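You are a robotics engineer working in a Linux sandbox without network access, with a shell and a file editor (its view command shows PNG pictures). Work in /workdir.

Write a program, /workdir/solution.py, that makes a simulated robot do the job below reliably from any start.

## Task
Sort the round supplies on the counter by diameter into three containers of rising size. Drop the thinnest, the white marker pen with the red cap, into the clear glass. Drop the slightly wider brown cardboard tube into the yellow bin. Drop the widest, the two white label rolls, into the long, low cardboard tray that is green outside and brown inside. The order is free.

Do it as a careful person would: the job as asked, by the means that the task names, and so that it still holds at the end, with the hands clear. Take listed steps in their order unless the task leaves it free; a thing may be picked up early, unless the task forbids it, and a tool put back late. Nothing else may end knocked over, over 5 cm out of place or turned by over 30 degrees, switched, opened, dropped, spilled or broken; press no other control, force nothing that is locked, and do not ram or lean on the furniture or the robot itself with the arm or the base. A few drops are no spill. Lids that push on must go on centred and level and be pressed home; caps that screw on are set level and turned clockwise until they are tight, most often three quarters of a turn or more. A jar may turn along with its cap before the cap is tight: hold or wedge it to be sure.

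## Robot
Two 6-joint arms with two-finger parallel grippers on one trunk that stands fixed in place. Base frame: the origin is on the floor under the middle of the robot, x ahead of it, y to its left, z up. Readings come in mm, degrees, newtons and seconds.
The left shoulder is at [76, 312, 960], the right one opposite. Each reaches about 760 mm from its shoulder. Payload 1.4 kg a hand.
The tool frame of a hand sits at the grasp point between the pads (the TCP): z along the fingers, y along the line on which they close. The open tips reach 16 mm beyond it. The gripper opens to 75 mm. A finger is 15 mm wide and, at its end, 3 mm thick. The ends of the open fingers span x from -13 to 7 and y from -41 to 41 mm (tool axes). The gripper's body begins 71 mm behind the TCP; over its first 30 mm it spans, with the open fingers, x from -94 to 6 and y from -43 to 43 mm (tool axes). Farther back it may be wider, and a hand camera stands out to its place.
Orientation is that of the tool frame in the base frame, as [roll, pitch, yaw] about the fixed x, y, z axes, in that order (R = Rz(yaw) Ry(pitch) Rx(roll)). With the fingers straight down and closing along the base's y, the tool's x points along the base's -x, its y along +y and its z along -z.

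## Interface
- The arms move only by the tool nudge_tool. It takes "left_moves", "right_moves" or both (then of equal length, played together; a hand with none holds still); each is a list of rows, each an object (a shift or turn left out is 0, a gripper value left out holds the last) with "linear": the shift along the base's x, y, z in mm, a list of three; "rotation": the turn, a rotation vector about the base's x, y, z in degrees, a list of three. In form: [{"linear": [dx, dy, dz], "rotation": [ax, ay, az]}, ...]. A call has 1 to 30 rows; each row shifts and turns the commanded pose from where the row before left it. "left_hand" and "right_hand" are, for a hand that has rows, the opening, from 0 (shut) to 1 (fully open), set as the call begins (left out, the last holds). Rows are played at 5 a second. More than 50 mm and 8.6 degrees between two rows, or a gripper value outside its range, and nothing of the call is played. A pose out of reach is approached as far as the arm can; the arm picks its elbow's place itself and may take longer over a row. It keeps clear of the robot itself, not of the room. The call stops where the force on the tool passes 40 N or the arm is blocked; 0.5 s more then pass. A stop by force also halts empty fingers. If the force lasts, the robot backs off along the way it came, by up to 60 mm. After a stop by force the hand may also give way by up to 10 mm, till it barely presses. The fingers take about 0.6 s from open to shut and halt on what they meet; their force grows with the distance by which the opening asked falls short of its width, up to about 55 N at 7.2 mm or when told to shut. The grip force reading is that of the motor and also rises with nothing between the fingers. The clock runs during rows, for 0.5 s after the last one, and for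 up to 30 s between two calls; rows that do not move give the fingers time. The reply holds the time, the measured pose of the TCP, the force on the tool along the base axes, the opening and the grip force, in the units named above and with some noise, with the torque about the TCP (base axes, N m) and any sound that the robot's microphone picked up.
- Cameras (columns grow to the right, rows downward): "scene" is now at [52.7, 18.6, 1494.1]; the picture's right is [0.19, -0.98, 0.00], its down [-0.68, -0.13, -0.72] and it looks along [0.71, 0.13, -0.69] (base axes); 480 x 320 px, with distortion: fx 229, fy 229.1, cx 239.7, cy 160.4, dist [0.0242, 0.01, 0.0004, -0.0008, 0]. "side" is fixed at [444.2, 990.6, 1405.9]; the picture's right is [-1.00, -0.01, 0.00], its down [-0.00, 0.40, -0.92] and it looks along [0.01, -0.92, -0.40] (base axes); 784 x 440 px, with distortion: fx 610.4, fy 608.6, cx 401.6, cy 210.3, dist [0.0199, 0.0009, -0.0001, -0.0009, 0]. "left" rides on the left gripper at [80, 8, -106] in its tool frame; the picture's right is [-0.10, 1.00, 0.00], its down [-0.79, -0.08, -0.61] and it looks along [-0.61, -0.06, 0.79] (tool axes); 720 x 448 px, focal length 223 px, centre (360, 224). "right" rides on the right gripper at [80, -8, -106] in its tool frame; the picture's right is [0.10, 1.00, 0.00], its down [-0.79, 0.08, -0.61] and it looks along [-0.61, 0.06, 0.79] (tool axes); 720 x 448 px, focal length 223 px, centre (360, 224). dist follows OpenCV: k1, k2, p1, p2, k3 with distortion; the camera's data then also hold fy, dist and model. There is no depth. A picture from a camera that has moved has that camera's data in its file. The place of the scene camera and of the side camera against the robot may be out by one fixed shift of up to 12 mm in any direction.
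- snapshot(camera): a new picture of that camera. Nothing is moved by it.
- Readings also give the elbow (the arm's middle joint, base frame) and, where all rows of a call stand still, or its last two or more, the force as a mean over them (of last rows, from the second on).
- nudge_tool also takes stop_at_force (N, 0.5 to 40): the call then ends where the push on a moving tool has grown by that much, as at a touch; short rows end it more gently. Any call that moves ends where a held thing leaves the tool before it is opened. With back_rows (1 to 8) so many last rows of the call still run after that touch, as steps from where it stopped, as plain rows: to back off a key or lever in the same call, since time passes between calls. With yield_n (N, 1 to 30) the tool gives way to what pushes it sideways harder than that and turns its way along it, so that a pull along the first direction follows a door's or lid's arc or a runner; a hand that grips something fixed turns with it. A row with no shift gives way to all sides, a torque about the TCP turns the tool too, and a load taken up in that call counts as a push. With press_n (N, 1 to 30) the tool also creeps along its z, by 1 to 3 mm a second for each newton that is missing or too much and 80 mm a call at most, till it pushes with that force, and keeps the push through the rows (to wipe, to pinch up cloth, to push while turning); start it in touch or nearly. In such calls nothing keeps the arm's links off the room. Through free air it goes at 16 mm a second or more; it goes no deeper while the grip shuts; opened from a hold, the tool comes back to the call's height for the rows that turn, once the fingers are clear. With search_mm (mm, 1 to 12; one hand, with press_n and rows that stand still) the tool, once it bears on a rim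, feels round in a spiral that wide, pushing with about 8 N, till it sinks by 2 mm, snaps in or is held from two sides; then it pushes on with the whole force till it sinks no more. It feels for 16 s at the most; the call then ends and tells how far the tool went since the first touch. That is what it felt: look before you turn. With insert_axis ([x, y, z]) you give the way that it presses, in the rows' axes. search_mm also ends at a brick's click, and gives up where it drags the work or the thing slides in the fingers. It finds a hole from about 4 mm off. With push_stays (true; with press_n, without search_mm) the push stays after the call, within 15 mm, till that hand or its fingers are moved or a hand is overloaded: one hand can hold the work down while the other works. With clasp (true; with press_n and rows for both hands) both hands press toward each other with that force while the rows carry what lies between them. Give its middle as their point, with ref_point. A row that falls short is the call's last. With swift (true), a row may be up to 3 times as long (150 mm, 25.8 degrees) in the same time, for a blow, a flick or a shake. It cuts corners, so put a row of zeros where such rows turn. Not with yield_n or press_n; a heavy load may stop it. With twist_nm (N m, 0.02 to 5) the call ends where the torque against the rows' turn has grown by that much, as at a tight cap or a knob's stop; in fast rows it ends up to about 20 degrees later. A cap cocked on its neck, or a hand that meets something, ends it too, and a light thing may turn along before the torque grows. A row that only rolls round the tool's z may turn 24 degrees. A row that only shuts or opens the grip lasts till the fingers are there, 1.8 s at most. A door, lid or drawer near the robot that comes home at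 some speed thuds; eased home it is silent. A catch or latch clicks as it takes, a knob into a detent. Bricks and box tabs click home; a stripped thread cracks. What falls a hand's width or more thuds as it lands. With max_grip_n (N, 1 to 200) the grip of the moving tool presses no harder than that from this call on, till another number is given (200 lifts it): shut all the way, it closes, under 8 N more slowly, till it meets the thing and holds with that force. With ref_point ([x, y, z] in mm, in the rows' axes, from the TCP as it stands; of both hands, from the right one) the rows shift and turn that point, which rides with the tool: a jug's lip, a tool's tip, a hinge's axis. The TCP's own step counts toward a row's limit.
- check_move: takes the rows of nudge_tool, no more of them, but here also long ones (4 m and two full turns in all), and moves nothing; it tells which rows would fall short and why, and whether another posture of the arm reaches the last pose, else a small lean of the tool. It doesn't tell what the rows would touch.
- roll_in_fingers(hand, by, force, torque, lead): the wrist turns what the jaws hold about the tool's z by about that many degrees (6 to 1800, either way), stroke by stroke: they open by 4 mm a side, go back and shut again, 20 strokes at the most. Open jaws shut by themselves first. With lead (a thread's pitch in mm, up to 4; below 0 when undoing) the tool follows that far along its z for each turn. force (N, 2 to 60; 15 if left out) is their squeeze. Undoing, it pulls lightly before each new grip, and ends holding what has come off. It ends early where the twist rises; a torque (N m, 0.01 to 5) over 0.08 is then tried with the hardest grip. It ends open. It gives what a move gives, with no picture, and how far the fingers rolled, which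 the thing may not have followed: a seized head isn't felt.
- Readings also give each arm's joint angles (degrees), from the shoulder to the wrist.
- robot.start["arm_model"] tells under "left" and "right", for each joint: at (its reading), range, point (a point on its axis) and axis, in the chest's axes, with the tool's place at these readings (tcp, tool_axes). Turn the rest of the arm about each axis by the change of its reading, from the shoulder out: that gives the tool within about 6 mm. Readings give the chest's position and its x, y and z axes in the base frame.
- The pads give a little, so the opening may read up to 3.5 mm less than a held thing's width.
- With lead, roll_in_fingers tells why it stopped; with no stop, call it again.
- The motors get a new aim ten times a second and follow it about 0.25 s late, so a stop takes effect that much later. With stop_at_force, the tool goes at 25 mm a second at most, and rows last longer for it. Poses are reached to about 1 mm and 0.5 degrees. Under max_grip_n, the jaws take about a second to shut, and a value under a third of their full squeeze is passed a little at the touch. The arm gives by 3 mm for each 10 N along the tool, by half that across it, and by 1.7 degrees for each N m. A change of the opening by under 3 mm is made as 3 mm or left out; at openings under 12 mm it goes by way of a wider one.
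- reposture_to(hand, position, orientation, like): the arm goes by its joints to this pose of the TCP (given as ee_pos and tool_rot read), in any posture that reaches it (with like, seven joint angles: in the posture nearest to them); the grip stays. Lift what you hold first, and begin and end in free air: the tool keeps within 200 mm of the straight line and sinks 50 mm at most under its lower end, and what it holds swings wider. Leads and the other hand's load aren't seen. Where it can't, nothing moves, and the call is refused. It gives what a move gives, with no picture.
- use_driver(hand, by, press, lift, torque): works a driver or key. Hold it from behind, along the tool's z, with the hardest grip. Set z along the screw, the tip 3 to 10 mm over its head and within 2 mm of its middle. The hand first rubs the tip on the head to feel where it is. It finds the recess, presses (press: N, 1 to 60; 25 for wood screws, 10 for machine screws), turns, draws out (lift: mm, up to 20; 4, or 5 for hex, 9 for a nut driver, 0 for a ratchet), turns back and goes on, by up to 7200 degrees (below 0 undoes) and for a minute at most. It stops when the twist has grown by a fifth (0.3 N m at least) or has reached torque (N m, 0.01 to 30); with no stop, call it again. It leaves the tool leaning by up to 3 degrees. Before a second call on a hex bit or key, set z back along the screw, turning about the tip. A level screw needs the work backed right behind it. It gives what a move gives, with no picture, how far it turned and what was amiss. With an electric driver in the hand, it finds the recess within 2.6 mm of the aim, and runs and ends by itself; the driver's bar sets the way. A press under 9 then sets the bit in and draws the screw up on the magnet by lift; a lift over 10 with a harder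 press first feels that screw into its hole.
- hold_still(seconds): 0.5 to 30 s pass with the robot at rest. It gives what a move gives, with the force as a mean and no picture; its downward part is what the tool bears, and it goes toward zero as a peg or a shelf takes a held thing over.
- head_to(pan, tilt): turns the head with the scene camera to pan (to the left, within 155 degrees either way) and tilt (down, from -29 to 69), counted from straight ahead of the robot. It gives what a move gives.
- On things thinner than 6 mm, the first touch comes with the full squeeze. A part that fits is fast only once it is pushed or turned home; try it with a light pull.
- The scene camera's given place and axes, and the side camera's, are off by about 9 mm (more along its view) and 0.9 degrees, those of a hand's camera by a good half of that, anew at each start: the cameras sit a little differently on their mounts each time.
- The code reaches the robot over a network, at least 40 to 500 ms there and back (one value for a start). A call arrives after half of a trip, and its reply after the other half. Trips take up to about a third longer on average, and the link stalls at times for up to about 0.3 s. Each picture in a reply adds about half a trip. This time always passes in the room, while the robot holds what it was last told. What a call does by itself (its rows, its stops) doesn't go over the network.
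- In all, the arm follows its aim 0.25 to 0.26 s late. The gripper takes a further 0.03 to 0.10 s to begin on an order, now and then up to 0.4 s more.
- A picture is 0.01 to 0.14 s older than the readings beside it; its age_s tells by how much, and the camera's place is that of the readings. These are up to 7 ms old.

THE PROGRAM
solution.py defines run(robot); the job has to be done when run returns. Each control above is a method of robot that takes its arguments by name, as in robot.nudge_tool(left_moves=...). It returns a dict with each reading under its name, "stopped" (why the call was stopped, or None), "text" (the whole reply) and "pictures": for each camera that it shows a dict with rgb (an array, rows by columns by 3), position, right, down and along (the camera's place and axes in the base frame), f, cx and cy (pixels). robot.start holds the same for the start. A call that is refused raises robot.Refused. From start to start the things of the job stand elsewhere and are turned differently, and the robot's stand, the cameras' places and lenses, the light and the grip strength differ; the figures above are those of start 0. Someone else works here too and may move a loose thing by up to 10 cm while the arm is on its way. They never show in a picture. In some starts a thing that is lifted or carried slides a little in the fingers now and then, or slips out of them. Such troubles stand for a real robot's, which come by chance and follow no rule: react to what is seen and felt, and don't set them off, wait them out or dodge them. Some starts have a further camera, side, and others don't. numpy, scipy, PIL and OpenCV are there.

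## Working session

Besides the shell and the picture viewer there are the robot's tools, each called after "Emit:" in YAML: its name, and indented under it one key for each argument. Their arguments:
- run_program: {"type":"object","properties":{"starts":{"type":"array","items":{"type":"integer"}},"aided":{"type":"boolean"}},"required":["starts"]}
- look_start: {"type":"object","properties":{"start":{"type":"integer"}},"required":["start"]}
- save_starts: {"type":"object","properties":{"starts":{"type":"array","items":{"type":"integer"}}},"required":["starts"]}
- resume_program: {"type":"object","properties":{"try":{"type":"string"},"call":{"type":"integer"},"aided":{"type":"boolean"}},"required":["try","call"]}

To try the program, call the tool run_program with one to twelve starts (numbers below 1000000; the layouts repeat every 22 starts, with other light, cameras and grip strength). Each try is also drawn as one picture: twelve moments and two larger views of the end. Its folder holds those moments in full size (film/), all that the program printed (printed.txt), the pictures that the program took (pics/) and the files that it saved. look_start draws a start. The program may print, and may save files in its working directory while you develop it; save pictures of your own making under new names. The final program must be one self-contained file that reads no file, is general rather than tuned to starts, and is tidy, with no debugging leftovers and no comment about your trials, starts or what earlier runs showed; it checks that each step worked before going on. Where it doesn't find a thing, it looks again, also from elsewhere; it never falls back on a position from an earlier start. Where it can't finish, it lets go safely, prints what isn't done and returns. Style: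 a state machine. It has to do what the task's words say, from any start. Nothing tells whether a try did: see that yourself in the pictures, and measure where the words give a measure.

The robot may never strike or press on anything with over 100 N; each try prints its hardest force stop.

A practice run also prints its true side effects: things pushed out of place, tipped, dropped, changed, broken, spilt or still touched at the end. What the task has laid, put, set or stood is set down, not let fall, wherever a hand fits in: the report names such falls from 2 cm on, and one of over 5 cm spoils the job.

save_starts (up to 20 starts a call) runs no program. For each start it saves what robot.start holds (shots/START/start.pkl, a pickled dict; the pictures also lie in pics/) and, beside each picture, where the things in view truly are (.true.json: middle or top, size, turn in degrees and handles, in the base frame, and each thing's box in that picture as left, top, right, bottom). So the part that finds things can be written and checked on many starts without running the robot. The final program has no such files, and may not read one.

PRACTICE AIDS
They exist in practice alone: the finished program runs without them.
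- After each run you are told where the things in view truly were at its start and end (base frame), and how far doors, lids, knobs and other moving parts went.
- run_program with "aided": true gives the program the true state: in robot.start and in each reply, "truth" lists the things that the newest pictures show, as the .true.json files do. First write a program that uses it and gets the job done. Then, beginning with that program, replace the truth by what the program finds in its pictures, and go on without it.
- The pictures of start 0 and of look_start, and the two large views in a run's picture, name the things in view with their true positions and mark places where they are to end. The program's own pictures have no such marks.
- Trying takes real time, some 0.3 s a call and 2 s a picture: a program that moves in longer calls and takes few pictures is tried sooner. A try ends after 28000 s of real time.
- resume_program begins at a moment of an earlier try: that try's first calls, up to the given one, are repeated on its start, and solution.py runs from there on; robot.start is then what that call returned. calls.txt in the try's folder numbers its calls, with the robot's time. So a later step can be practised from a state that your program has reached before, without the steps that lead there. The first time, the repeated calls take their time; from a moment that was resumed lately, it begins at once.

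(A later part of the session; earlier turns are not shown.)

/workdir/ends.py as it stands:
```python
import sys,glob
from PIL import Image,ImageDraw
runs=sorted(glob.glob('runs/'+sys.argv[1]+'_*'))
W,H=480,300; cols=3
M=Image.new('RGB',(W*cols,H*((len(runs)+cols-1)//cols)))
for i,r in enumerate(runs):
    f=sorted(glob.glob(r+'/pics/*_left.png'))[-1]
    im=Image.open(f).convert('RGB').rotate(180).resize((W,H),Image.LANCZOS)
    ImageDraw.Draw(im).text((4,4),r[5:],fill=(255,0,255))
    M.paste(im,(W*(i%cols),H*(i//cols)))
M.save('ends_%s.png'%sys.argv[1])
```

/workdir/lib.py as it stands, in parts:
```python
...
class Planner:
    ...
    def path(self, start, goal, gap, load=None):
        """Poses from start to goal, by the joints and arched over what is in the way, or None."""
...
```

View /workdir/tmp2018c.png

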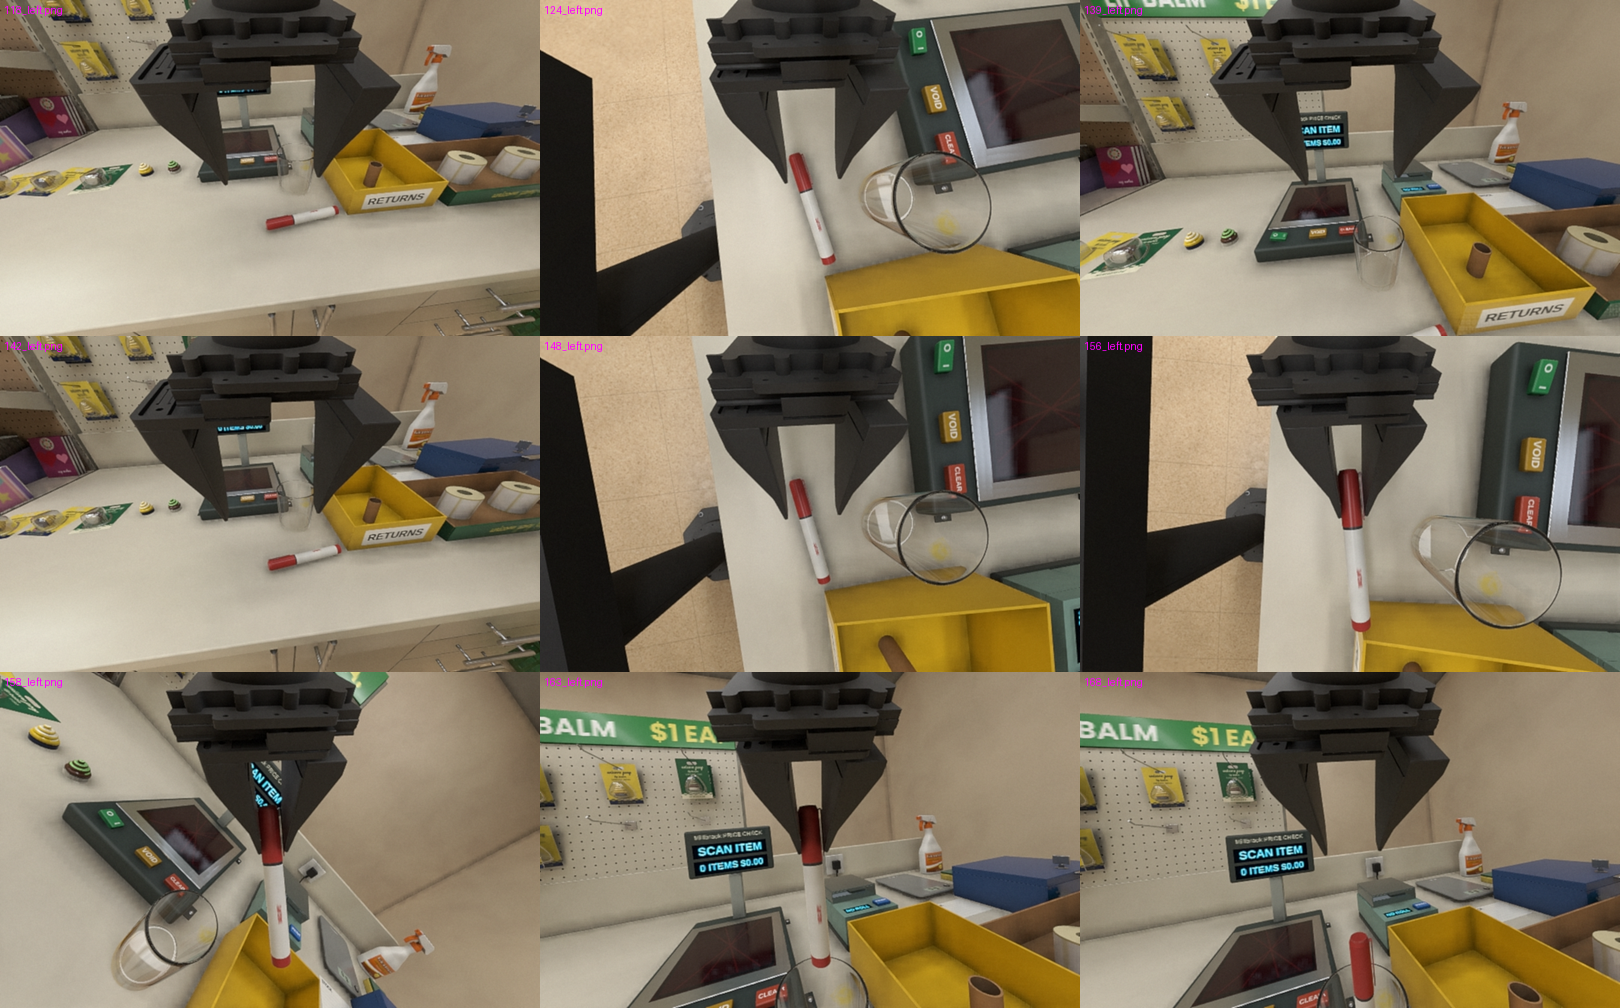

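Emit:
run_program:
  starts: [3000,3001,3002,3003,3004,3006,3007,3008,3009,3010]

```text
start 3000: the program ran to its end; ended at 231 s after 113 calls; force stops 0; side effects: none; picture: runs/035_start3000/film.png
truly, at the start (base frame, mm): marker pen middle [467.0, 289.0, 869.0], turned -116.0 degrees; water glass middle [629.0, 99.0, 906.0], turned -76.0 degrees; spent label core middle [484.0, 15.0, 887.0], turned 154.0 degrees; returns bin middle [640.0, -60.0, 902.0], turned -90.0 degrees; label roll middle [470.0, -295.0, 887.0], turned -147.0 degrees; lip balm tray top [610.0, -330.0, 862.0], turned -90.0 degrees; label roll middle [454.0, -57.0, 887.0], turned 3.0 degrees; lip balm tray middle [610.0, -330.0, 890.0], turned -90.0 degrees; mint lip balm middle [750.0, 605.0, 877.0], turned -85.0 degrees; top supply chest drawer middle [744.0, -420.0, 744.0], slid to 0.0 (shut 0.0, open 615.0); lemon swirl lid middle [750.0, 490.0, 883.0], turned -90.0 degrees; lemon lip balm tester middle [750.0, 490.0, 866.0], turned -90.0 degrees; cash box key middle [722.0, -530.0, 946.0], turned to 0.0 degrees (shut 0.0, open 90.0); mint swirl lid middle [750.0, 415.0, 883.0], turned -90.0 degrees; mint lip balm tester middle [750.0, 415.0, 866.0], turned -90.0 degrees; price checker switch middle [706.0, 288.0, 899.0], turned to 12.0 degrees (shut -12.0, open 12.0)
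truly, at the end (base frame, mm): marker pen middle [629.0, 99.0, 940.0], turned 14.0 degrees; water glass middle [629.0, 99.0, 906.0], turned -76.0 degrees; spent label core middle [618.0, -62.0, 890.0], turned 124.0 degrees; returns bin middle [640.0, -60.0, 902.0], turned -90.0 degrees; label roll middle [613.0, -399.0, 890.0], turned -151.0 degrees; lip balm tray top [610.0, -330.0, 862.0], turned -90.0 degrees; label roll middle [612.0, -264.0, 890.0], turned -32.0 degrees; lip balm tray middle [610.0, -330.0, 890.0], turned -90.0 degrees; cash box key middle [722.0, -530.0, 946.0], turned to 0.0 degrees (shut 0.0, open 90.0); price checker switch middle [706.0, 288.0, 899.0], turned to 12.0 degrees (shut -12.0, open 12.0); mint swirl lid middle [750.0, 415.0, 883.0], turned -90.0 degrees; lemon swirl lid middle [750.0, 490.0, 883.0], turned -90.0 degrees; mint lip balm tester middle [750.0, 415.0, 866.0], turned -90.0 degrees; void key middle [706.0, 210.0, 898.0], slid to -0.0 (shut 0.0, open 3.0); lemon lip balm tester middle [750.0, 490.0, 866.0], turned -90.0 degrees
truly, parts that move: top supply chest drawer slides from 0 (shut) to 615 (open) mm: 0 at the start, 0 to 0 on the way, 0 at the end; cash box key turns from 0 (shut) to 90 (open) degrees: 0 at the start, 0 to 0 on the way, 0 at the end; price checker switch turns from -12 (shut) to 12 (open) degrees: 12 at the start, 12 to 12 on the way, 12 at the end; void key slides from 0 (shut) to 3 (open) mm: -0 at the start, -0 to -0 on the way, -0 at the end; clear key slides from 0 (shut) to 3 (open) mm: -0 at the start, -0 to -0 on the way, -0 at the end; print key slides from 0 (shut) to 3 (open) mm: -0 at the start, -0 to -0 on the way, -0 at the end; label printer lid turns from 0 (shut) to 110 (open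) degrees: -0 at the start, -0 to -0 on the way, -0 at the end; right counter cupboard door turns from 0 (shut) to 108 (open) degrees: 0 at the start, 0 to 0 on the way, 0 at the end
Done: all supplies are in their containers.

start 3001: the program ran to its end; ended at 229 s after 120 calls; force stops 0; side effects: none; picture: runs/035_start3001/film.png
truly, at the start (base frame, mm): marker pen middle [523.0, 358.0, 869.0], turned -119.0 degrees; water glass middle [571.0, 187.0, 906.0], turned -172.0 degrees; spent label core middle [496.0, 116.0, 887.0], turned 150.0 degrees; returns bin middle [640.0, -10.0, 902.0], turned -90.0 degrees; label roll middle [455.0, -194.0, 887.0], turned 159.0 degrees; lip balm tray top [604.0, -316.0, 862.0], turned 93.0 degrees; label roll middle [464.0, -32.0, 887.0], turned -130.0 degrees; lip balm tray middle [604.0, -316.0, 890.0], turned 93.0 degrees; cash box key middle [722.0, -480.0, 946.0], turned to 0.0 degrees (shut 0.0, open 90.0); top supply chest drawer middle [744.0, -370.0, 744.0], slid to 0.0 (shut 0.0, open 615.0); mint lip balm middle [750.0, 655.0, 877.0], turned -85.0 degrees; stock card middle [820.0, -280.0, 860.0], turned -90.0 degrees; lemon swirl lid middle [750.0, 540.0, 883.0], turned -90.0 degrees; lemon lip balm tester middle [750.0, 540.0, 866.0], turned -90.0 degrees; price checker switch middle [706.0, 338.0, 899.0], turned to 12.0 degrees (shut -12.0, open 12.0); mint swirl lid middle [750.0, 465.0, 883.0], turned -90.0 degrees
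truly, at the end (base frame, mm): marker pen middle [571.0, 185.0, 940.0], turned -48.0 degrees; water glass middle [571.0, 187.0, 906.0], turned -172.0 degrees; spent label core middle [620.0, -10.0, 890.0], turned 134.0 degrees; returns bin middle [640.0, -10.0, 902.0], turned -90.0 degrees; label roll middle [601.0, -247.0, 890.0], turned 142.0 degrees; lip balm tray top [604.0, -316.0, 862.0], turned 93.0 degrees; label roll middle [613.0, -387.0, 890.0], turned -171.0 degrees; lip balm tray middle [604.0, -316.0, 890.0], turned 93.0 degrees; cash box key middle [722.0, -480.0, 946.0], turned to 0.0 degrees (shut 0.0, open 90.0); price checker switch middle [706.0, 338.0, 899.0], turned to 12.0 degrees (shut -12.0, open 12.0); void key middle [706.0, 260.0, 898.0], slid to -0.0 (shut 0.0, open 3.0); mint swirl lid middle [750.0, 465.0, 883.0], turned -90.0 degrees; mint lip balm tester middle [750.0, 465.0, 866.0], turned -90.0 degrees; clear key middle [706.0, 200.0, 898.0], slid to -0.0 (shut 0.0, open 3.0); cash box lid middle [787.0, -480.0, 950.0], turned to -0.0 degrees (shut 0.0, open 105.0); lemon swirl lid middle [750.0, 540.0, 883.0], turned -90.0 degrees
truly, parts that move: cash box key turns from 0 (shut) to 90 (open) degrees: 0 at the start, 0 to 0 on the way, 0 at the end; top supply chest drawer slides from 0 (shut) to 615 (open) mm: 0 at the start, 0 to 0 on the way, 0 at the end; price checker switch turns from -12 (shut) to 12 (open) degrees: 12 at the start, 12 to 12 on the way, 12 at the end; cash box lid turns from 0 (shut) to 105 (open) degrees: -0 at the start, -0 to -0 on the way, -0 at the end; clear key slides from 0 (shut) to 3 (open) mm: -0 at the start, -0 to -0 on the way, -0 at the end; void key slides from 0 (shut) to 3 (open) mm: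 -0 at the start, -0 to -0 on the way, -0 at the end; print key slides from 0 (shut) to 3 (open) mm: -0 at the start, -0 to -0 on the way, -0 at the end; label printer lid turns from 0 (shut) to 110 (open) degrees: -0 at the start, -0 to -0 on the way, -0 at the end
Done: all supplies are in their containers.

start 3002: the program ran to its end; ended at 221 s after 122 calls; force stops 0; side effects: none; picture: runs/035_start3002/film.png
truly, at the start (base frame, mm): marker pen middle [547.0, 300.0, 869.0], turned 9.0 degrees; water glass middle [540.0, 184.0, 906.0], turned -36.0 degrees; spent label core middle [472.0, 61.0, 887.0], turned -117.0 degrees; returns bin middle [646.0, 2.0, 902.0], turned -1.0 degrees; label roll middle [454.0, -333.0, 887.0], turned -60.0 degrees; lip balm tray top [610.0, -280.0, 862.0], turned -90.0 degrees; label roll middle [456.0, -178.0, 887.0], turned -149.0 degrees; lip balm tray middle [610.0, -280.0, 890.0], turned -90.0 degrees; price checker switch middle [706.0, 338.0, 899.0], turned to 12.0 degrees (shut -12.0, open 12.0); lemon swirl lid middle [750.0, 540.0, 883.0], turned -90.0 degrees; mint swirl lid middle [750.0, 465.0, 883.0], turned -90.0 degrees; mint lip balm middle [750.0, 655.0, 877.0], turned -85.0 degrees; void key middle [706.0, 260.0, 898.0], slid to -0.0 (shut 0.0, open 3.0); left counter cupboard door middle [479.0, 349.0, 491.0], turned to 0.0 degrees (shut 0.0, open 108.0)
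truly, at the end (base frame, mm): marker pen middle [548.0, 177.0, 932.0], turned -35.0 degrees; water glass middle [540.0, 184.0, 906.0], turned -36.0 degrees; spent label core middle [652.0, 3.0, 890.0], turned -147.0 degrees; returns bin middle [646.0, 2.0, 902.0], turned -2.0 degrees; label roll middle [617.0, -350.0, 890.0], turned -46.0 degrees; lip balm tray top [610.0, -280.0, 862.0], turned -90.0 degrees; label roll middle [617.0, -213.0, 890.0], turned -164.0 degrees; lip balm tray middle [610.0, -280.0, 890.0], turned -90.0 degrees; cash box key middle [722.0, -480.0, 946.0], turned to 0.0 degrees (shut 0.0, open 90.0); price checker switch middle [706.0, 338.0, 899.0], turned to 12.0 degrees (shut -12.0, open 12.0); void key middle [706.0, 260.0, 898.0], slid to -0.0 (shut 0.0, open 3.0); mint swirl lid middle [750.0, 465.0, 883.0], turned -90.0 degrees; mint lip balm tester middle [750.0, 465.0, 866.0], turned -90.0 degrees; cash box lid middle [787.0, -480.0, 950.0], turned to -0.0 degrees (shut 0.0, open 105.0); lemon swirl lid middle [750.0, 540.0, 883.0], turned -90.0 degrees; clear key middle [706.0, 200.0, 898.0], slid to -0.0 (shut 0.0, open 3.0)
truly, parts that move: price checker switch turns from -12 (shut) to 12 (open) degrees: 12 at the start, 12 to 12 on the way, 12 at the end; void key slides from 0 (shut) to 3 (open) mm: -0 at the start, -0 to -0 on the way, -0 at the end; left counter cupboard door turns from 0 (shut) to 108 (open) degrees: 0 at the start, 0 to 0 on the way, 0 at the end; clear key slides from 0 (shut) to 3 (open) mm: -0 at the start, -0 to -0 on the way, -0 at the end; cash box key turns from 0 (shut) to 90 (open) degrees: 0 at the start, 0 to 0 on the way, 0 at the end; print key slides from 0 (shut) to 3 (open) mm: -0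 at the start, -0 to -0 on the way, -0 at the end; cash box lid turns from 0 (shut) to 105 (open) degrees: -0 at the start, -0 to -0 on the way, -0 at the end; label printer lid turns from 0 (shut) to 110 (open) degrees: -0 at the start, -0 to -0 on the way, -0 at the end
Done: all supplies are in their containers.

start 3003: the program ran to its end; ended at 224 s after 117 calls; force stops 0; side effects: none; picture: runs/035_start3003/film.png
truly, at the start (base frame, mm): marker pen middle [470.0, 329.0, 869.0], turned 126.0 degrees; water glass middle [600.0, 205.0, 906.0], turned -164.0 degrees; spent label core middle [474.0, -82.0, 887.0], turned -107.0 degrees; returns bin middle [640.0, -60.0, 902.0], turned -90.0 degrees; label roll middle [482.0, -304.0, 887.0], turned -12.0 degrees; lip balm tray top [610.0, -330.0, 862.0], turned -90.0 degrees; label roll middle [483.0, -185.0, 887.0], turned 66.0 degrees; lip balm tray middle [610.0, -330.0, 890.0], turned -90.0 degrees; mint lip balm middle [750.0, 605.0, 877.0], turned -85.0 degrees; top supply chest drawer middle [744.0, -420.0, 744.0], slid to 0.0 (shut 0.0, open 615.0); lemon swirl lid middle [750.0, 490.0, 883.0], turned -90.0 degrees; cash box key middle [722.0, -530.0, 946.0], turned to 0.0 degrees (shut 0.0, open 90.0); mint swirl lid middle [750.0, 415.0, 883.0], turned -90.0 degrees; price checker switch middle [706.0, 288.0, 899.0], turned to 12.0 degrees (shut -12.0, open 12.0); stock card middle [820.0, -330.0, 860.0], turned -90.0 degrees; lemon lip balm middle [755.0, 720.0, 877.0], turned -102.0 degrees
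truly, at the end (base frame, mm): marker pen middle [602.0, 203.0, 940.0], turned 42.0 degrees; water glass middle [600.0, 205.0, 906.0], turned -164.0 degrees; spent label core middle [623.0, -57.0, 890.0], turned -127.0 degrees; returns bin middle [640.0, -60.0, 902.0], turned -90.0 degrees; label roll middle [613.0, -258.0, 890.0], turned -13.0 degrees; lip balm tray top [610.0, -330.0, 862.0], turned -90.0 degrees; label roll middle [613.0, -400.0, 890.0], turned 47.0 degrees; lip balm tray middle [610.0, -330.0, 890.0], turned -90.0 degrees; cash box key middle [722.0, -530.0, 946.0], turned to 0.0 degrees (shut 0.0, open 90.0); price checker switch middle [706.0, 288.0, 899.0], turned to 12.0 degrees (shut -12.0, open 12.0); mint swirl lid middle [750.0, 415.0, 883.0], turned -90.0 degrees; lemon swirl lid middle [750.0, 490.0, 883.0], turned -90.0 degrees; lemon lip balm tester middle [750.0, 490.0, 866.0], turned -90.0 degrees; void key middle [706.0, 210.0, 898.0], slid to -0.0 (shut 0.0, open 3.0)
truly, parts that move: top supply chest drawer slides from 0 (shut) to 615 (open) mm: 0 at the start, 0 to 0 on the way, 0 at the end; cash box key turns from 0 (shut) to 90 (open) degrees: 0 at the start, 0 to 0 on the way, 0 at the end; price checker switch turns from -12 (shut) to 12 (open) degrees: 12 at the start, 12 to 12 on the way, 12 at the end; void key slides from 0 (shut) to 3 (open) mm: -0 at the start, -0 to -0 on the way, -0 at the end; clear key slides from 0 (shut) to 3 (open) mm: -0 at the start, -0 to -0 on the way, -0 at the end; print key slides from 0 (shut) to 3 (open) mm: -0 at the start, -0 to -0 on the way, -0 at the end; label printer lid turns from 0 (shut) to 110 (open) degrees: -0 at the start, -0 to -0 on the way, -0 at the end; right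 counter cupboard door turns from 0 (shut) to 108 (open) degrees: 0 at the start, 0 to 0 on the way, 0 at the end
Done: all supplies are in their containers.

start 3004: the program ran to its end; ended at 213 s after 125 calls; force stops 0; side effects: none; picture: runs/035_start3004/film.png
truly, at the start (base frame, mm): marker pen middle [609.0, 200.0, 869.0], turned -2.0 degrees; water glass middle [539.0, 116.0, 906.0], turned -110.0 degrees; spent label core middle [439.0, 31.0, 887.0], turned -20.0 degrees; returns bin middle [640.0, -60.0, 902.0], turned -90.0 degrees; label roll middle [469.0, -328.0, 887.0], turned -174.0 degrees; lip balm tray top [610.0, -330.0, 862.0], turned -90.0 degrees; label roll middle [481.0, -72.0, 887.0], turned -158.0 degrees; price checker switch middle [706.0, 288.0, 899.0], turned to 12.0 degrees (shut -12.0, open 12.0); lip balm tray middle [610.0, -330.0, 890.0], turned -90.0 degrees; void key middle [706.0, 210.0, 898.0], slid to -0.0 (shut 0.0, open 3.0); clear key middle [706.0, 150.0, 898.0], slid to -0.0 (shut 0.0, open 3.0); lemon swirl lid middle [750.0, 490.0, 883.0], turned -90.0 degrees; lemon lip balm tester middle [750.0, 490.0, 866.0], turned -90.0 degrees; left counter cupboard door middle [479.0, 299.0, 491.0], turned to 0.0 degrees (shut 0.0, open 108.0)
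truly, at the end (base frame, mm): marker pen middle [528.0, 101.0, 937.0], turned 60.0 degrees; water glass middle [539.0, 116.0, 906.0], turned -110.0 degrees; spent label core middle [623.0, -60.0, 890.0], turned -37.0 degrees; returns bin middle [640.0, -60.0, 902.0], turned -90.0 degrees; label roll middle [613.0, -403.0, 890.0], turned -175.0 degrees; lip balm tray top [610.0, -330.0, 862.0], turned -90.0 degrees; label roll middle [613.0, -260.0, 890.0], turned 171.0 degrees; lip balm tray middle [610.0, -330.0, 890.0], turned -90.0 degrees; cash box key middle [722.0, -530.0, 946.0], turned to 0.0 degrees (shut 0.0, open 90.0); price checker switch middle [706.0, 288.0, 899.0], turned to 12.0 degrees (shut -12.0, open 12.0); mint swirl lid middle [750.0, 415.0, 883.0], turned -90.0 degrees; lemon swirl lid middle [750.0, 490.0, 883.0], turned -90.0 degrees; mint lip balm tester middle [750.0, 415.0, 866.0], turned -90.0 degrees; lemon lip balm tester middle [750.0, 490.0, 866.0], turned -90.0 degrees; void key middle [706.0, 210.0, 898.0], slid to -0.0 (shut 0.0, open 3.0)
truly, parts that move: price checker switch turns from -12 (shut) to 12 (open) degrees: 12 at the start, 12 to 12 on the way, 12 at the end; void key slides from 0 (shut) to 3 (open) mm: -0 at the start, -0 to -0 on the way, -0 at the end; clear key slides from 0 (shut) to 3 (open) mm: -0 at the start, -0 to -0 on the way, -0 at the end; left counter cupboard door turns from 0 (shut) to 108 (open) degrees: 0 at the start, 0 to 0 on the way, 0 at the end; print key slides from 0 (shut) to 3 (open) mm: -0 at the start, -0 to -0 on the way, -0 at the end; cash box key turns from 0 (shut) to 90 (open) degrees: 0 at the start, 0 to 0 on the way, 0 at the end; right counter cupboard door turns from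 0 (shut) to 108 (open) degrees: 0 at the start, 0 to 0 on the way, 0 at the end; label printer lid turns from 0 (shut) to 110 (open) degrees: -0 at the start, -0 to -0 on the way, -0 at the end
Done: all supplies are in their containers.

start 3006: the program ran to its end; ended at 206 s after 115 calls; force stops 0; side effects: none; picture: runs/035_start3006/film.png
truly, at the start (base frame, mm): marker pen middle [448.0, 253.0, 869.0], turned 82.0 degrees; water glass middle [597.0, 267.0, 906.0], turned 70.0 degrees; spent label core middle [456.0, 154.0, 887.0], turned -25.0 degrees; returns bin middle [640.0, 40.0, 902.0], turned -90.0 degrees; label roll middle [477.0, -183.0, 887.0], turned -177.0 degrees; lip balm tray top [610.0, -230.0, 862.0], turned -90.0 degrees; label roll middle [474.0, -10.0, 887.0], turned -167.0 degrees; lip balm tray middle [610.0, -230.0, 890.0], turned -90.0 degrees; void key middle [706.0, 310.0, 898.0], slid to -0.0 (shut 0.0, open 3.0); clear key middle [706.0, 250.0, 898.0], slid to -0.0 (shut 0.0, open 3.0); price checker switch middle [706.0, 388.0, 899.0], turned to 12.0 degrees (shut -12.0, open 12.0); cash box key middle [722.0, -430.0, 946.0], turned to 0.0 degrees (shut 0.0, open 90.0); top supply chest drawer middle [744.0, -320.0, 744.0], slid to 0.0 (shut 0.0, open 615.0); cash box middle [790.0, -430.0, 897.0], turned -90.0 degrees; mint swirl lid middle [750.0, 515.0, 883.0], turned -90.0 degrees; mint lip balm tester middle [750.0, 515.0, 866.0], turned -90.0 degrees
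truly, at the end (base frame, mm): marker pen middle [592.0, 269.0, 940.0], turned -63.0 degrees; water glass middle [597.0, 267.0, 906.0], turned 70.0 degrees; spent label core middle [618.0, 33.0, 890.0], turned -23.0 degrees; returns bin middle [640.0, 40.0, 902.0], turned -90.0 degrees; label roll middle [614.0, -299.0, 890.0], turned 175.0 degrees; lip balm tray top [610.0, -230.0, 862.0], turned -90.0 degrees; label roll middle [616.0, -161.0, 890.0], turned 163.0 degrees; lip balm tray middle [610.0, -230.0, 890.0], turned -90.0 degrees; cash box key middle [722.0, -430.0, 946.0], turned to 0.0 degrees (shut 0.0, open 90.0); price checker switch middle [706.0, 388.0, 899.0], turned to 12.0 degrees (shut -12.0, open 12.0); void key middle [706.0, 310.0, 898.0], slid to -0.0 (shut 0.0, open 3.0); clear key middle [706.0, 250.0, 898.0], slid to -0.0 (shut 0.0, open 3.0); mint swirl lid middle [750.0, 515.0, 883.0], turned -90.0 degrees; mint lip balm tester middle [750.0, 515.0, 866.0], turned -90.0 degrees; cash box lid middle [787.0, -430.0, 950.0], turned to -0.0 degrees (shut 0.0, open 105.0)
truly, parts that move: void key slides from 0 (shut) to 3 (open) mm: -0 at the start, -0 to -0 on the way, -0 at the end; clear key slides from 0 (shut) to 3 (open) mm: -0 at the start, -0 to -0 on the way, -0 at the end; price checker switch turns from -12 (shut) to 12 (open) degrees: 12 at the start, 12 to 12 on the way, 12 at the end; cash box key turns from 0 (shut) to 90 (open) degrees: 0 at the start, 0 to 0 on the way, 0 at the end; top supply chest drawer slides from 0 (shut) to 615 (open) mm: 0 at the start, 0 to 0 on the way, 0 at the end; cash box lid turns from 0 (shut) to 105 (open) degrees: -0 at the start, -0 to -0 on the way, -0 at the end; print key slides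 from 0 (shut) to 3 (open) mm: -0 at the start, -0 to -0 on the way, -0 at the end; right counter cupboard door turns from 0 (shut) to 108 (open) degrees: 0 at the start, 0 to 0 on the way, 0 at the end
Done: all supplies are in their containers.

start 3007: the program ran to its end; ended at 215 s after 120 calls; force stops 0; side effects: none; picture: runs/035_start3007/film.png
truly, at the start (base frame, mm): marker pen middle [428.0, 412.0, 869.0], turned 81.0 degrees; water glass middle [580.0, 239.0, 906.0], turned -159.0 degrees; spent label core middle [450.0, 50.0, 887.0], turned -27.0 degrees; returns bin middle [590.0, 40.0, 902.0], turned -90.0 degrees; label roll middle [424.0, -186.0, 887.0], turned 52.0 degrees; lip balm tray top [560.0, -230.0, 862.0], turned -90.0 degrees; label roll middle [415.0, -45.0, 887.0], turned 117.0 degrees; lip balm tray middle [560.0, -230.0, 890.0], turned -90.0 degrees; cash box key middle [672.0, -430.0, 946.0], turned to 0.0 degrees (shut 0.0, open 90.0); top supply chest drawer middle [694.0, -320.0, 744.0], slid to 0.0 (shut 0.0, open 615.0); cash box middle [740.0, -430.0, 897.0], turned -90.0 degrees; cash box lid middle [737.0, -430.0, 950.0], turned to -0.0 degrees (shut 0.0, open 105.0); stock card middle [770.0, -230.0, 860.0], turned -90.0 degrees; price checker switch middle [656.0, 388.0, 899.0], turned to 12.0 degrees (shut -12.0, open 12.0); lemon swirl lid middle [700.0, 590.0, 883.0], turned -90.0 degrees; mint swirl lid middle [700.0, 515.0, 883.0], turned -90.0 degrees
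truly, at the end (base frame, mm): marker pen middle [583.0, 244.0, 940.0], turned -75.0 degrees; water glass middle [580.0, 239.0, 906.0], turned -159.0 degrees; spent label core middle [564.0, 69.0, 890.0], turned -31.0 degrees; returns bin middle [586.0, 70.0, 902.0], turned -90.0 degrees; label roll middle [561.0, -297.0, 890.0], turned 43.0 degrees; lip balm tray top [560.0, -230.0, 862.0], turned -90.0 degrees; label roll middle [563.0, -162.0, 890.0], turned 89.0 degrees; cash box key middle [672.0, -430.0, 946.0], turned to 0.0 degrees (shut 0.0, open 90.0); lip balm tray middle [560.0, -230.0, 890.0], turned -90.0 degrees; price checker switch middle [656.0, 388.0, 899.0], turned to 12.0 degrees (shut -12.0, open 12.0); void key middle [656.0, 310.0, 898.0], slid to -0.0 (shut 0.0, open 3.0); clear key middle [656.0, 250.0, 898.0], slid to -0.0 (shut 0.0, open 3.0); cash box lid middle [737.0, -430.0, 950.0], turned to -0.0 degrees (shut 0.0, open 105.0); mint swirl lid middle [700.0, 515.0, 883.0], turned -90.0 degrees; mint lip balm tester middle [700.0, 515.0, 866.0], turned -90.0 degrees; cash box middle [740.0, -430.0, 897.0], turned -90.0 degrees
truly, parts that move: cash box key turns from 0 (shut) to 90 (open) degrees: 0 at the start, 0 to 0 on the way, 0 at the end; top supply chest drawer slides from 0 (shut) to 615 (open) mm: 0 at the start, 0 to 0 on the way, 0 at the end; cash box lid turns from 0 (shut) to 105 (open) degrees: -0 at the start, -0 to -0 on the way, -0 at the end; price checker switch turns from -12 (shut) to 12 (open) degrees: 12 at the start, 12 to 12 on the way, 12 at the end; clear key slides from 0 (shut) to 3 (open) mm: -0 at the start, -0 to -0 on the way, -0 at the end; void key slides from 0 (shut) to 3 (open) mm: -0 at the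 start, -0 to -0 on the way, -0 at the end; print key slides from 0 (shut) to 3 (open) mm: -0 at the start, -0 to -0 on the way, -0 at the end; label printer lid turns from 0 (shut) to 110 (open) degrees: -0 at the start, -0 to -0 on the way, -0 at the end
Done: all supplies are in their containers.

start 3008: the program ran to its end; ended at 240 s after 113 calls; force stops 0; side effects: none; picture: runs/035_start3008/film.png
truly, at the start (base frame, mm): marker pen middle [490.0, 161.0, 869.0], turned 98.0 degrees; water glass middle [587.0, 154.0, 906.0], turned -110.0 degrees; spent label core middle [448.0, -42.0, 887.0], turned -164.0 degrees; returns bin middle [590.0, -10.0, 902.0], turned -90.0 degrees; label roll middle [423.0, -285.0, 887.0], turned -115.0 degrees; lip balm tray top [560.0, -280.0, 862.0], turned -90.0 degrees; label roll middle [430.0, -110.0, 887.0], turned -90.0 degrees; lip balm tray middle [560.0, -280.0, 890.0], turned -90.0 degrees; price checker switch middle [656.0, 338.0, 899.0], turned to 12.0 degrees (shut -12.0, open 12.0); void key middle [656.0, 260.0, 898.0], slid to -0.0 (shut 0.0, open 3.0); clear key middle [656.0, 200.0, 898.0], slid to -0.0 (shut 0.0, open 3.0); mint swirl lid middle [700.0, 465.0, 883.0], turned -90.0 degrees; lemon swirl lid middle [700.0, 540.0, 883.0], turned -90.0 degrees; lemon lip balm tester middle [700.0, 540.0, 866.0], turned -90.0 degrees; left counter cupboard door middle [429.0, 349.0, 491.0], turned to 0.0 degrees (shut 0.0, open 108.0); cash box key middle [672.0, -480.0, 946.0], turned to 0.0 degrees (shut 0.0, open 90.0)
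truly, at the end (base frame, mm): marker pen middle [585.0, 153.0, 940.0], turned -75.0 degrees; water glass middle [587.0, 154.0, 906.0], turned -110.0 degrees; spent label core middle [568.0, -8.0, 890.0], turned 154.0 degrees; returns bin middle [590.0, -10.0, 902.0], turned -90.0 degrees; label roll middle [562.0, -349.0, 890.0], turned -115.0 degrees; lip balm tray top [560.0, -280.0, 862.0], turned -90.0 degrees; label roll middle [564.0, -213.0, 890.0], turned -117.0 degrees; lip balm tray middle [560.0, -280.0, 890.0], turned -90.0 degrees; cash box key middle [672.0, -480.0, 946.0], turned to 0.0 degrees (shut 0.0, open 90.0); price checker switch middle [656.0, 338.0, 899.0], turned to 12.0 degrees (shut -12.0, open 12.0); void key middle [656.0, 260.0, 898.0], slid to -0.0 (shut 0.0, open 3.0); mint swirl lid middle [700.0, 465.0, 883.0], turned -90.0 degrees; mint lip balm tester middle [700.0, 465.0, 866.0], turned -90.0 degrees; cash box lid middle [737.0, -480.0, 950.0], turned to -0.0 degrees (shut 0.0, open 105.0); lemon swirl lid middle [700.0, 540.0, 883.0], turned -90.0 degrees; clear key middle [656.0, 200.0, 898.0], slid to -0.0 (shut 0.0, open 3.0)
truly, parts that move: price checker switch turns from -12 (shut) to 12 (open) degrees: 12 at the start, 12 to 12 on the way, 12 at the end; void key slides from 0 (shut) to 3 (open) mm: -0 at the start, -0 to -0 on the way, -0 at the end; clear key slides from 0 (shut) to 3 (open) mm: -0 at the start, -0 to -0 on the way, -0 at the end; left counter cupboard door turns from 0 (shut) to 108 (open) degrees: 0 at the start, 0 to 0 on the way, 0 at the end; cash box key turns from 0 (shut) to 90 (open) degrees: 0 at the start, 0 to 0 on the way, 0 at the end; print key slides from 0 (shut) to 3 (open) mm: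 -0 at the start, -0 to -0 on the way, -0 at the end; cash box lid turns from 0 (shut) to 105 (open) degrees: -0 at the start, -0 to -0 on the way, -0 at the end; label printer lid turns from 0 (shut) to 110 (open) degrees: -0 at the start, -0 to -0 on the way, -0 at the end
Done: all supplies are in their containers.

start 3009: the program ran to its end; ended at 226 s after 130 calls; force stops 0; side effects: none; picture: runs/035_start3009/film.png
truly, at the start (base frame, mm): marker pen middle [539.0, 239.0, 869.0], turned -80.0 degrees; water glass middle [634.0, 259.0, 906.0], turned -46.0 degrees; spent label core middle [516.0, 65.0, 887.0], turned 51.0 degrees; returns bin middle [680.0, 33.0, 902.0], turned 86.0 degrees; label roll middle [521.0, -332.0, 887.0], turned 95.0 degrees; lip balm tray top [660.0, -280.0, 862.0], turned -90.0 degrees; label roll middle [524.0, -134.0, 887.0], turned 25.0 degrees; lip balm tray middle [660.0, -280.0, 890.0], turned -90.0 degrees; void key middle [756.0, 260.0, 898.0], slid to -0.0 (shut 0.0, open 3.0); price checker switch middle [756.0, 338.0, 899.0], turned to 12.0 degrees (shut -12.0, open 12.0); clear key middle [756.0, 200.0, 898.0], slid to -0.0 (shut 0.0, open 3.0); cash box key middle [772.0, -480.0, 946.0], turned to 0.0 degrees (shut 0.0, open 90.0); left counter cupboard door middle [529.0, 349.0, 491.0], turned to 0.0 degrees (shut 0.0, open 108.0); top supply chest drawer middle [794.0, -370.0, 744.0], slid to 0.0 (shut 0.0, open 615.0); mint swirl lid middle [800.0, 465.0, 883.0], turned -90.0 degrees; mint lip balm tester middle [800.0, 465.0, 866.0], turned -90.0 degrees
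truly, at the end (base frame, mm): marker pen middle [631.0, 258.0, 940.0], turned -23.0 degrees; water glass middle [634.0, 259.0, 906.0], turned -46.0 degrees; spent label core middle [657.0, 32.0, 890.0], turned 70.0 degrees; returns bin middle [680.0, 33.0, 902.0], turned 86.0 degrees; label roll middle [661.0, -349.0, 890.0], turned 101.0 degrees; lip balm tray top [660.0, -280.0, 862.0], turned -90.0 degrees; label roll middle [661.0, -211.0, 890.0], turned 7.0 degrees; lip balm tray middle [660.0, -280.0, 890.0], turned -90.0 degrees; cash box key middle [772.0, -480.0, 946.0], turned to 0.0 degrees (shut 0.0, open 90.0); price checker switch middle [756.0, 338.0, 899.0], turned to 12.0 degrees (shut -12.0, open 12.0)
truly, parts that move: void key slides from 0 (shut) to 3 (open) mm: -0 at the start, -0 to -0 on the way, -0 at the end; price checker switch turns from -12 (shut) to 12 (open) degrees: 12 at the start, 12 to 12 on the way, 12 at the end; clear key slides from 0 (shut) to 3 (open) mm: -0 at the start, -0 to -0 on the way, -0 at the end; cash box key turns from 0 (shut) to 90 (open) degrees: 0 at the start, 0 to 0 on the way, 0 at the end; left counter cupboard door turns from 0 (shut) to 108 (open) degrees: 0 at the start, 0 to 0 on the way, 0 at the end; top supply chest drawer slides from 0 (shut) to 615 (open) mm: 0 at the start, 0 to 0 on the way, 0 at the end; print key slides from 0 (shut) to 3 (open) mm: -0 at the start, -0 to -0 on the way, -0 at the end; label printer lid turns from 0 (shut) to 110 (open) degrees: -0 at the start, -0 to -0 on the way, -0 at the end
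Done: all supplies are in their containers.

start 3010: the program ran to its end; ended at 335 s after 178 calls; force stops 0; side effects: none; picture: runs/035_start3010/film.png
truly, at the start (base frame, mm): marker pen middle [458.0, 372.0, 869.0], turned 167.0 degrees; water glass middle [563.0, 276.0, 906.0], turned -28.0 degrees; spent label core middle [414.0, 25.0, 887.0], turned -92.0 degrees; returns bin middle [579.0, 2.0, 902.0], turned -89.0 degrees; label roll middle [412.0, -257.0, 887.0], turned 60.0 degrees; lip balm tray top [560.0, -280.0, 862.0], turned -90.0 degrees; label roll middle [418.0, -63.0, 887.0], turned 169.0 degrees; lip balm tray middle [560.0, -280.0, 890.0], turned -90.0 degrees; mint lip balm middle [700.0, 655.0, 877.0], turned -85.0 degrees; lemon swirl lid middle [700.0, 540.0, 883.0], turned -90.0 degrees; mint swirl lid middle [700.0, 465.0, 883.0], turned -90.0 degrees; price checker switch middle [656.0, 338.0, 899.0], turned to 12.0 degrees (shut -12.0, open 12.0); cash box key middle [672.0, -480.0, 946.0], turned to 0.0 degrees (shut 0.0, open 90.0); top supply chest drawer middle [694.0, -370.0, 744.0], slid to 0.0 (shut 0.0, open 615.0); lemon lip balm middle [705.0, 770.0, 877.0], turned -102.0 degrees; void key middle [656.0, 260.0, 898.0], slid to -0.0 (shut 0.0, open 3.0)
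truly, at the end (base frame, mm): marker pen middle [563.0, 277.0, 940.0], turned -158.0 degrees; water glass middle [563.0, 276.0, 906.0], turned -28.0 degrees; spent label core middle [555.0, 3.0, 890.0], turned -68.0 degrees; returns bin middle [579.0, 2.0, 902.0], turned -89.0 degrees; label roll middle [562.0, -352.0, 890.0], turned 56.0 degrees; lip balm tray top [560.0, -280.0, 862.0], turned -90.0 degrees; label roll middle [561.0, -213.0, 890.0], turned 138.0 degrees; lip balm tray middle [560.0, -280.0, 890.0], turned -90.0 degrees; cash box key middle [672.0, -480.0, 946.0], turned to 0.0 degrees (shut 0.0, open 90.0); price checker switch middle [656.0, 338.0, 899.0], turned to 12.0 degrees (shut -12.0, open 12.0); void key middle [656.0, 260.0, 898.0], slid to -0.0 (shut 0.0, open 3.0); mint swirl lid middle [700.0, 465.0, 883.0], turned -90.0 degrees; mint lip balm tester middle [700.0, 465.0, 866.0], turned -90.0 degrees; cash box lid middle [737.0, -480.0, 950.0], turned to -0.0 degrees (shut 0.0, open 105.0); lemon swirl lid middle [700.0, 540.0, 883.0], turned -90.0 degrees; lemon lip balm tester middle [700.0, 540.0, 866.0], turned -90.0 degrees
truly, parts that move: price checker switch turns from -12 (shut) to 12 (open) degrees: 12 at the start, 12 to 12 on the way, 12 at the end; cash box key turns from 0 (shut) to 90 (open) degrees: 0 at the start, 0 to 0 on the way, 0 at the end; top supply chest drawer slides from 0 (shut) to 615 (open) mm: 0 at the start, 0 to 0 on the way, 0 at the end; void key slides from 0 (shut) to 3 (open) mm: -0 at the start, -0 to -0 on the way, -0 at the end; clear key slides from 0 (shut) to 3 (open) mm: -0 at the start, -0 to -0 on the way, -0 at the end; print key slides from 0 (shut) to 3 (open) mm: -0 at the start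, -0 to -0 on the way, -0 at the end; cash box lid turns from 0 (shut) to 105 (open) degrees: -0 at the start, -0 to -0 on the way, -0 at the end; right counter cupboard door turns from 0 (shut) to 108 (open) degrees: 0 at the start, 0 to 0 on the way, 0 at the end
The marker slipped out of the fingers.
The marker slipped out of the fingers.
The marker slipped out of the fingers.
Done: all supplies are in their containers.
```

```bash
cd /workdir && python3 ends.py 035 && python3 - <<'E'
from PIL import Image, ImageDraw
import glob,os,json
r='runs/035_start3007/pics/'
fs=[f for f in sorted(glob.glob(r+'*.png')) if 10<=int(os.path.basename(f)[:3])<=62 and f.endswith('right.png')][:9]
M=Image.new('RGB',(480*3,300*3))
for i,f in enumerate(fs):
    im=Image.open(f).convert('RGB').rotate(180).resize((480,300),Image.LANCZOS)
    ImageDraw.Draw(im).text((4,4),os.path.basename(f),fill=(255,0,255))
    M.paste(im,(480*(i%3),300*(i//3)))
M.save('tmp3007.png')
E
```

```text
(no output)
```

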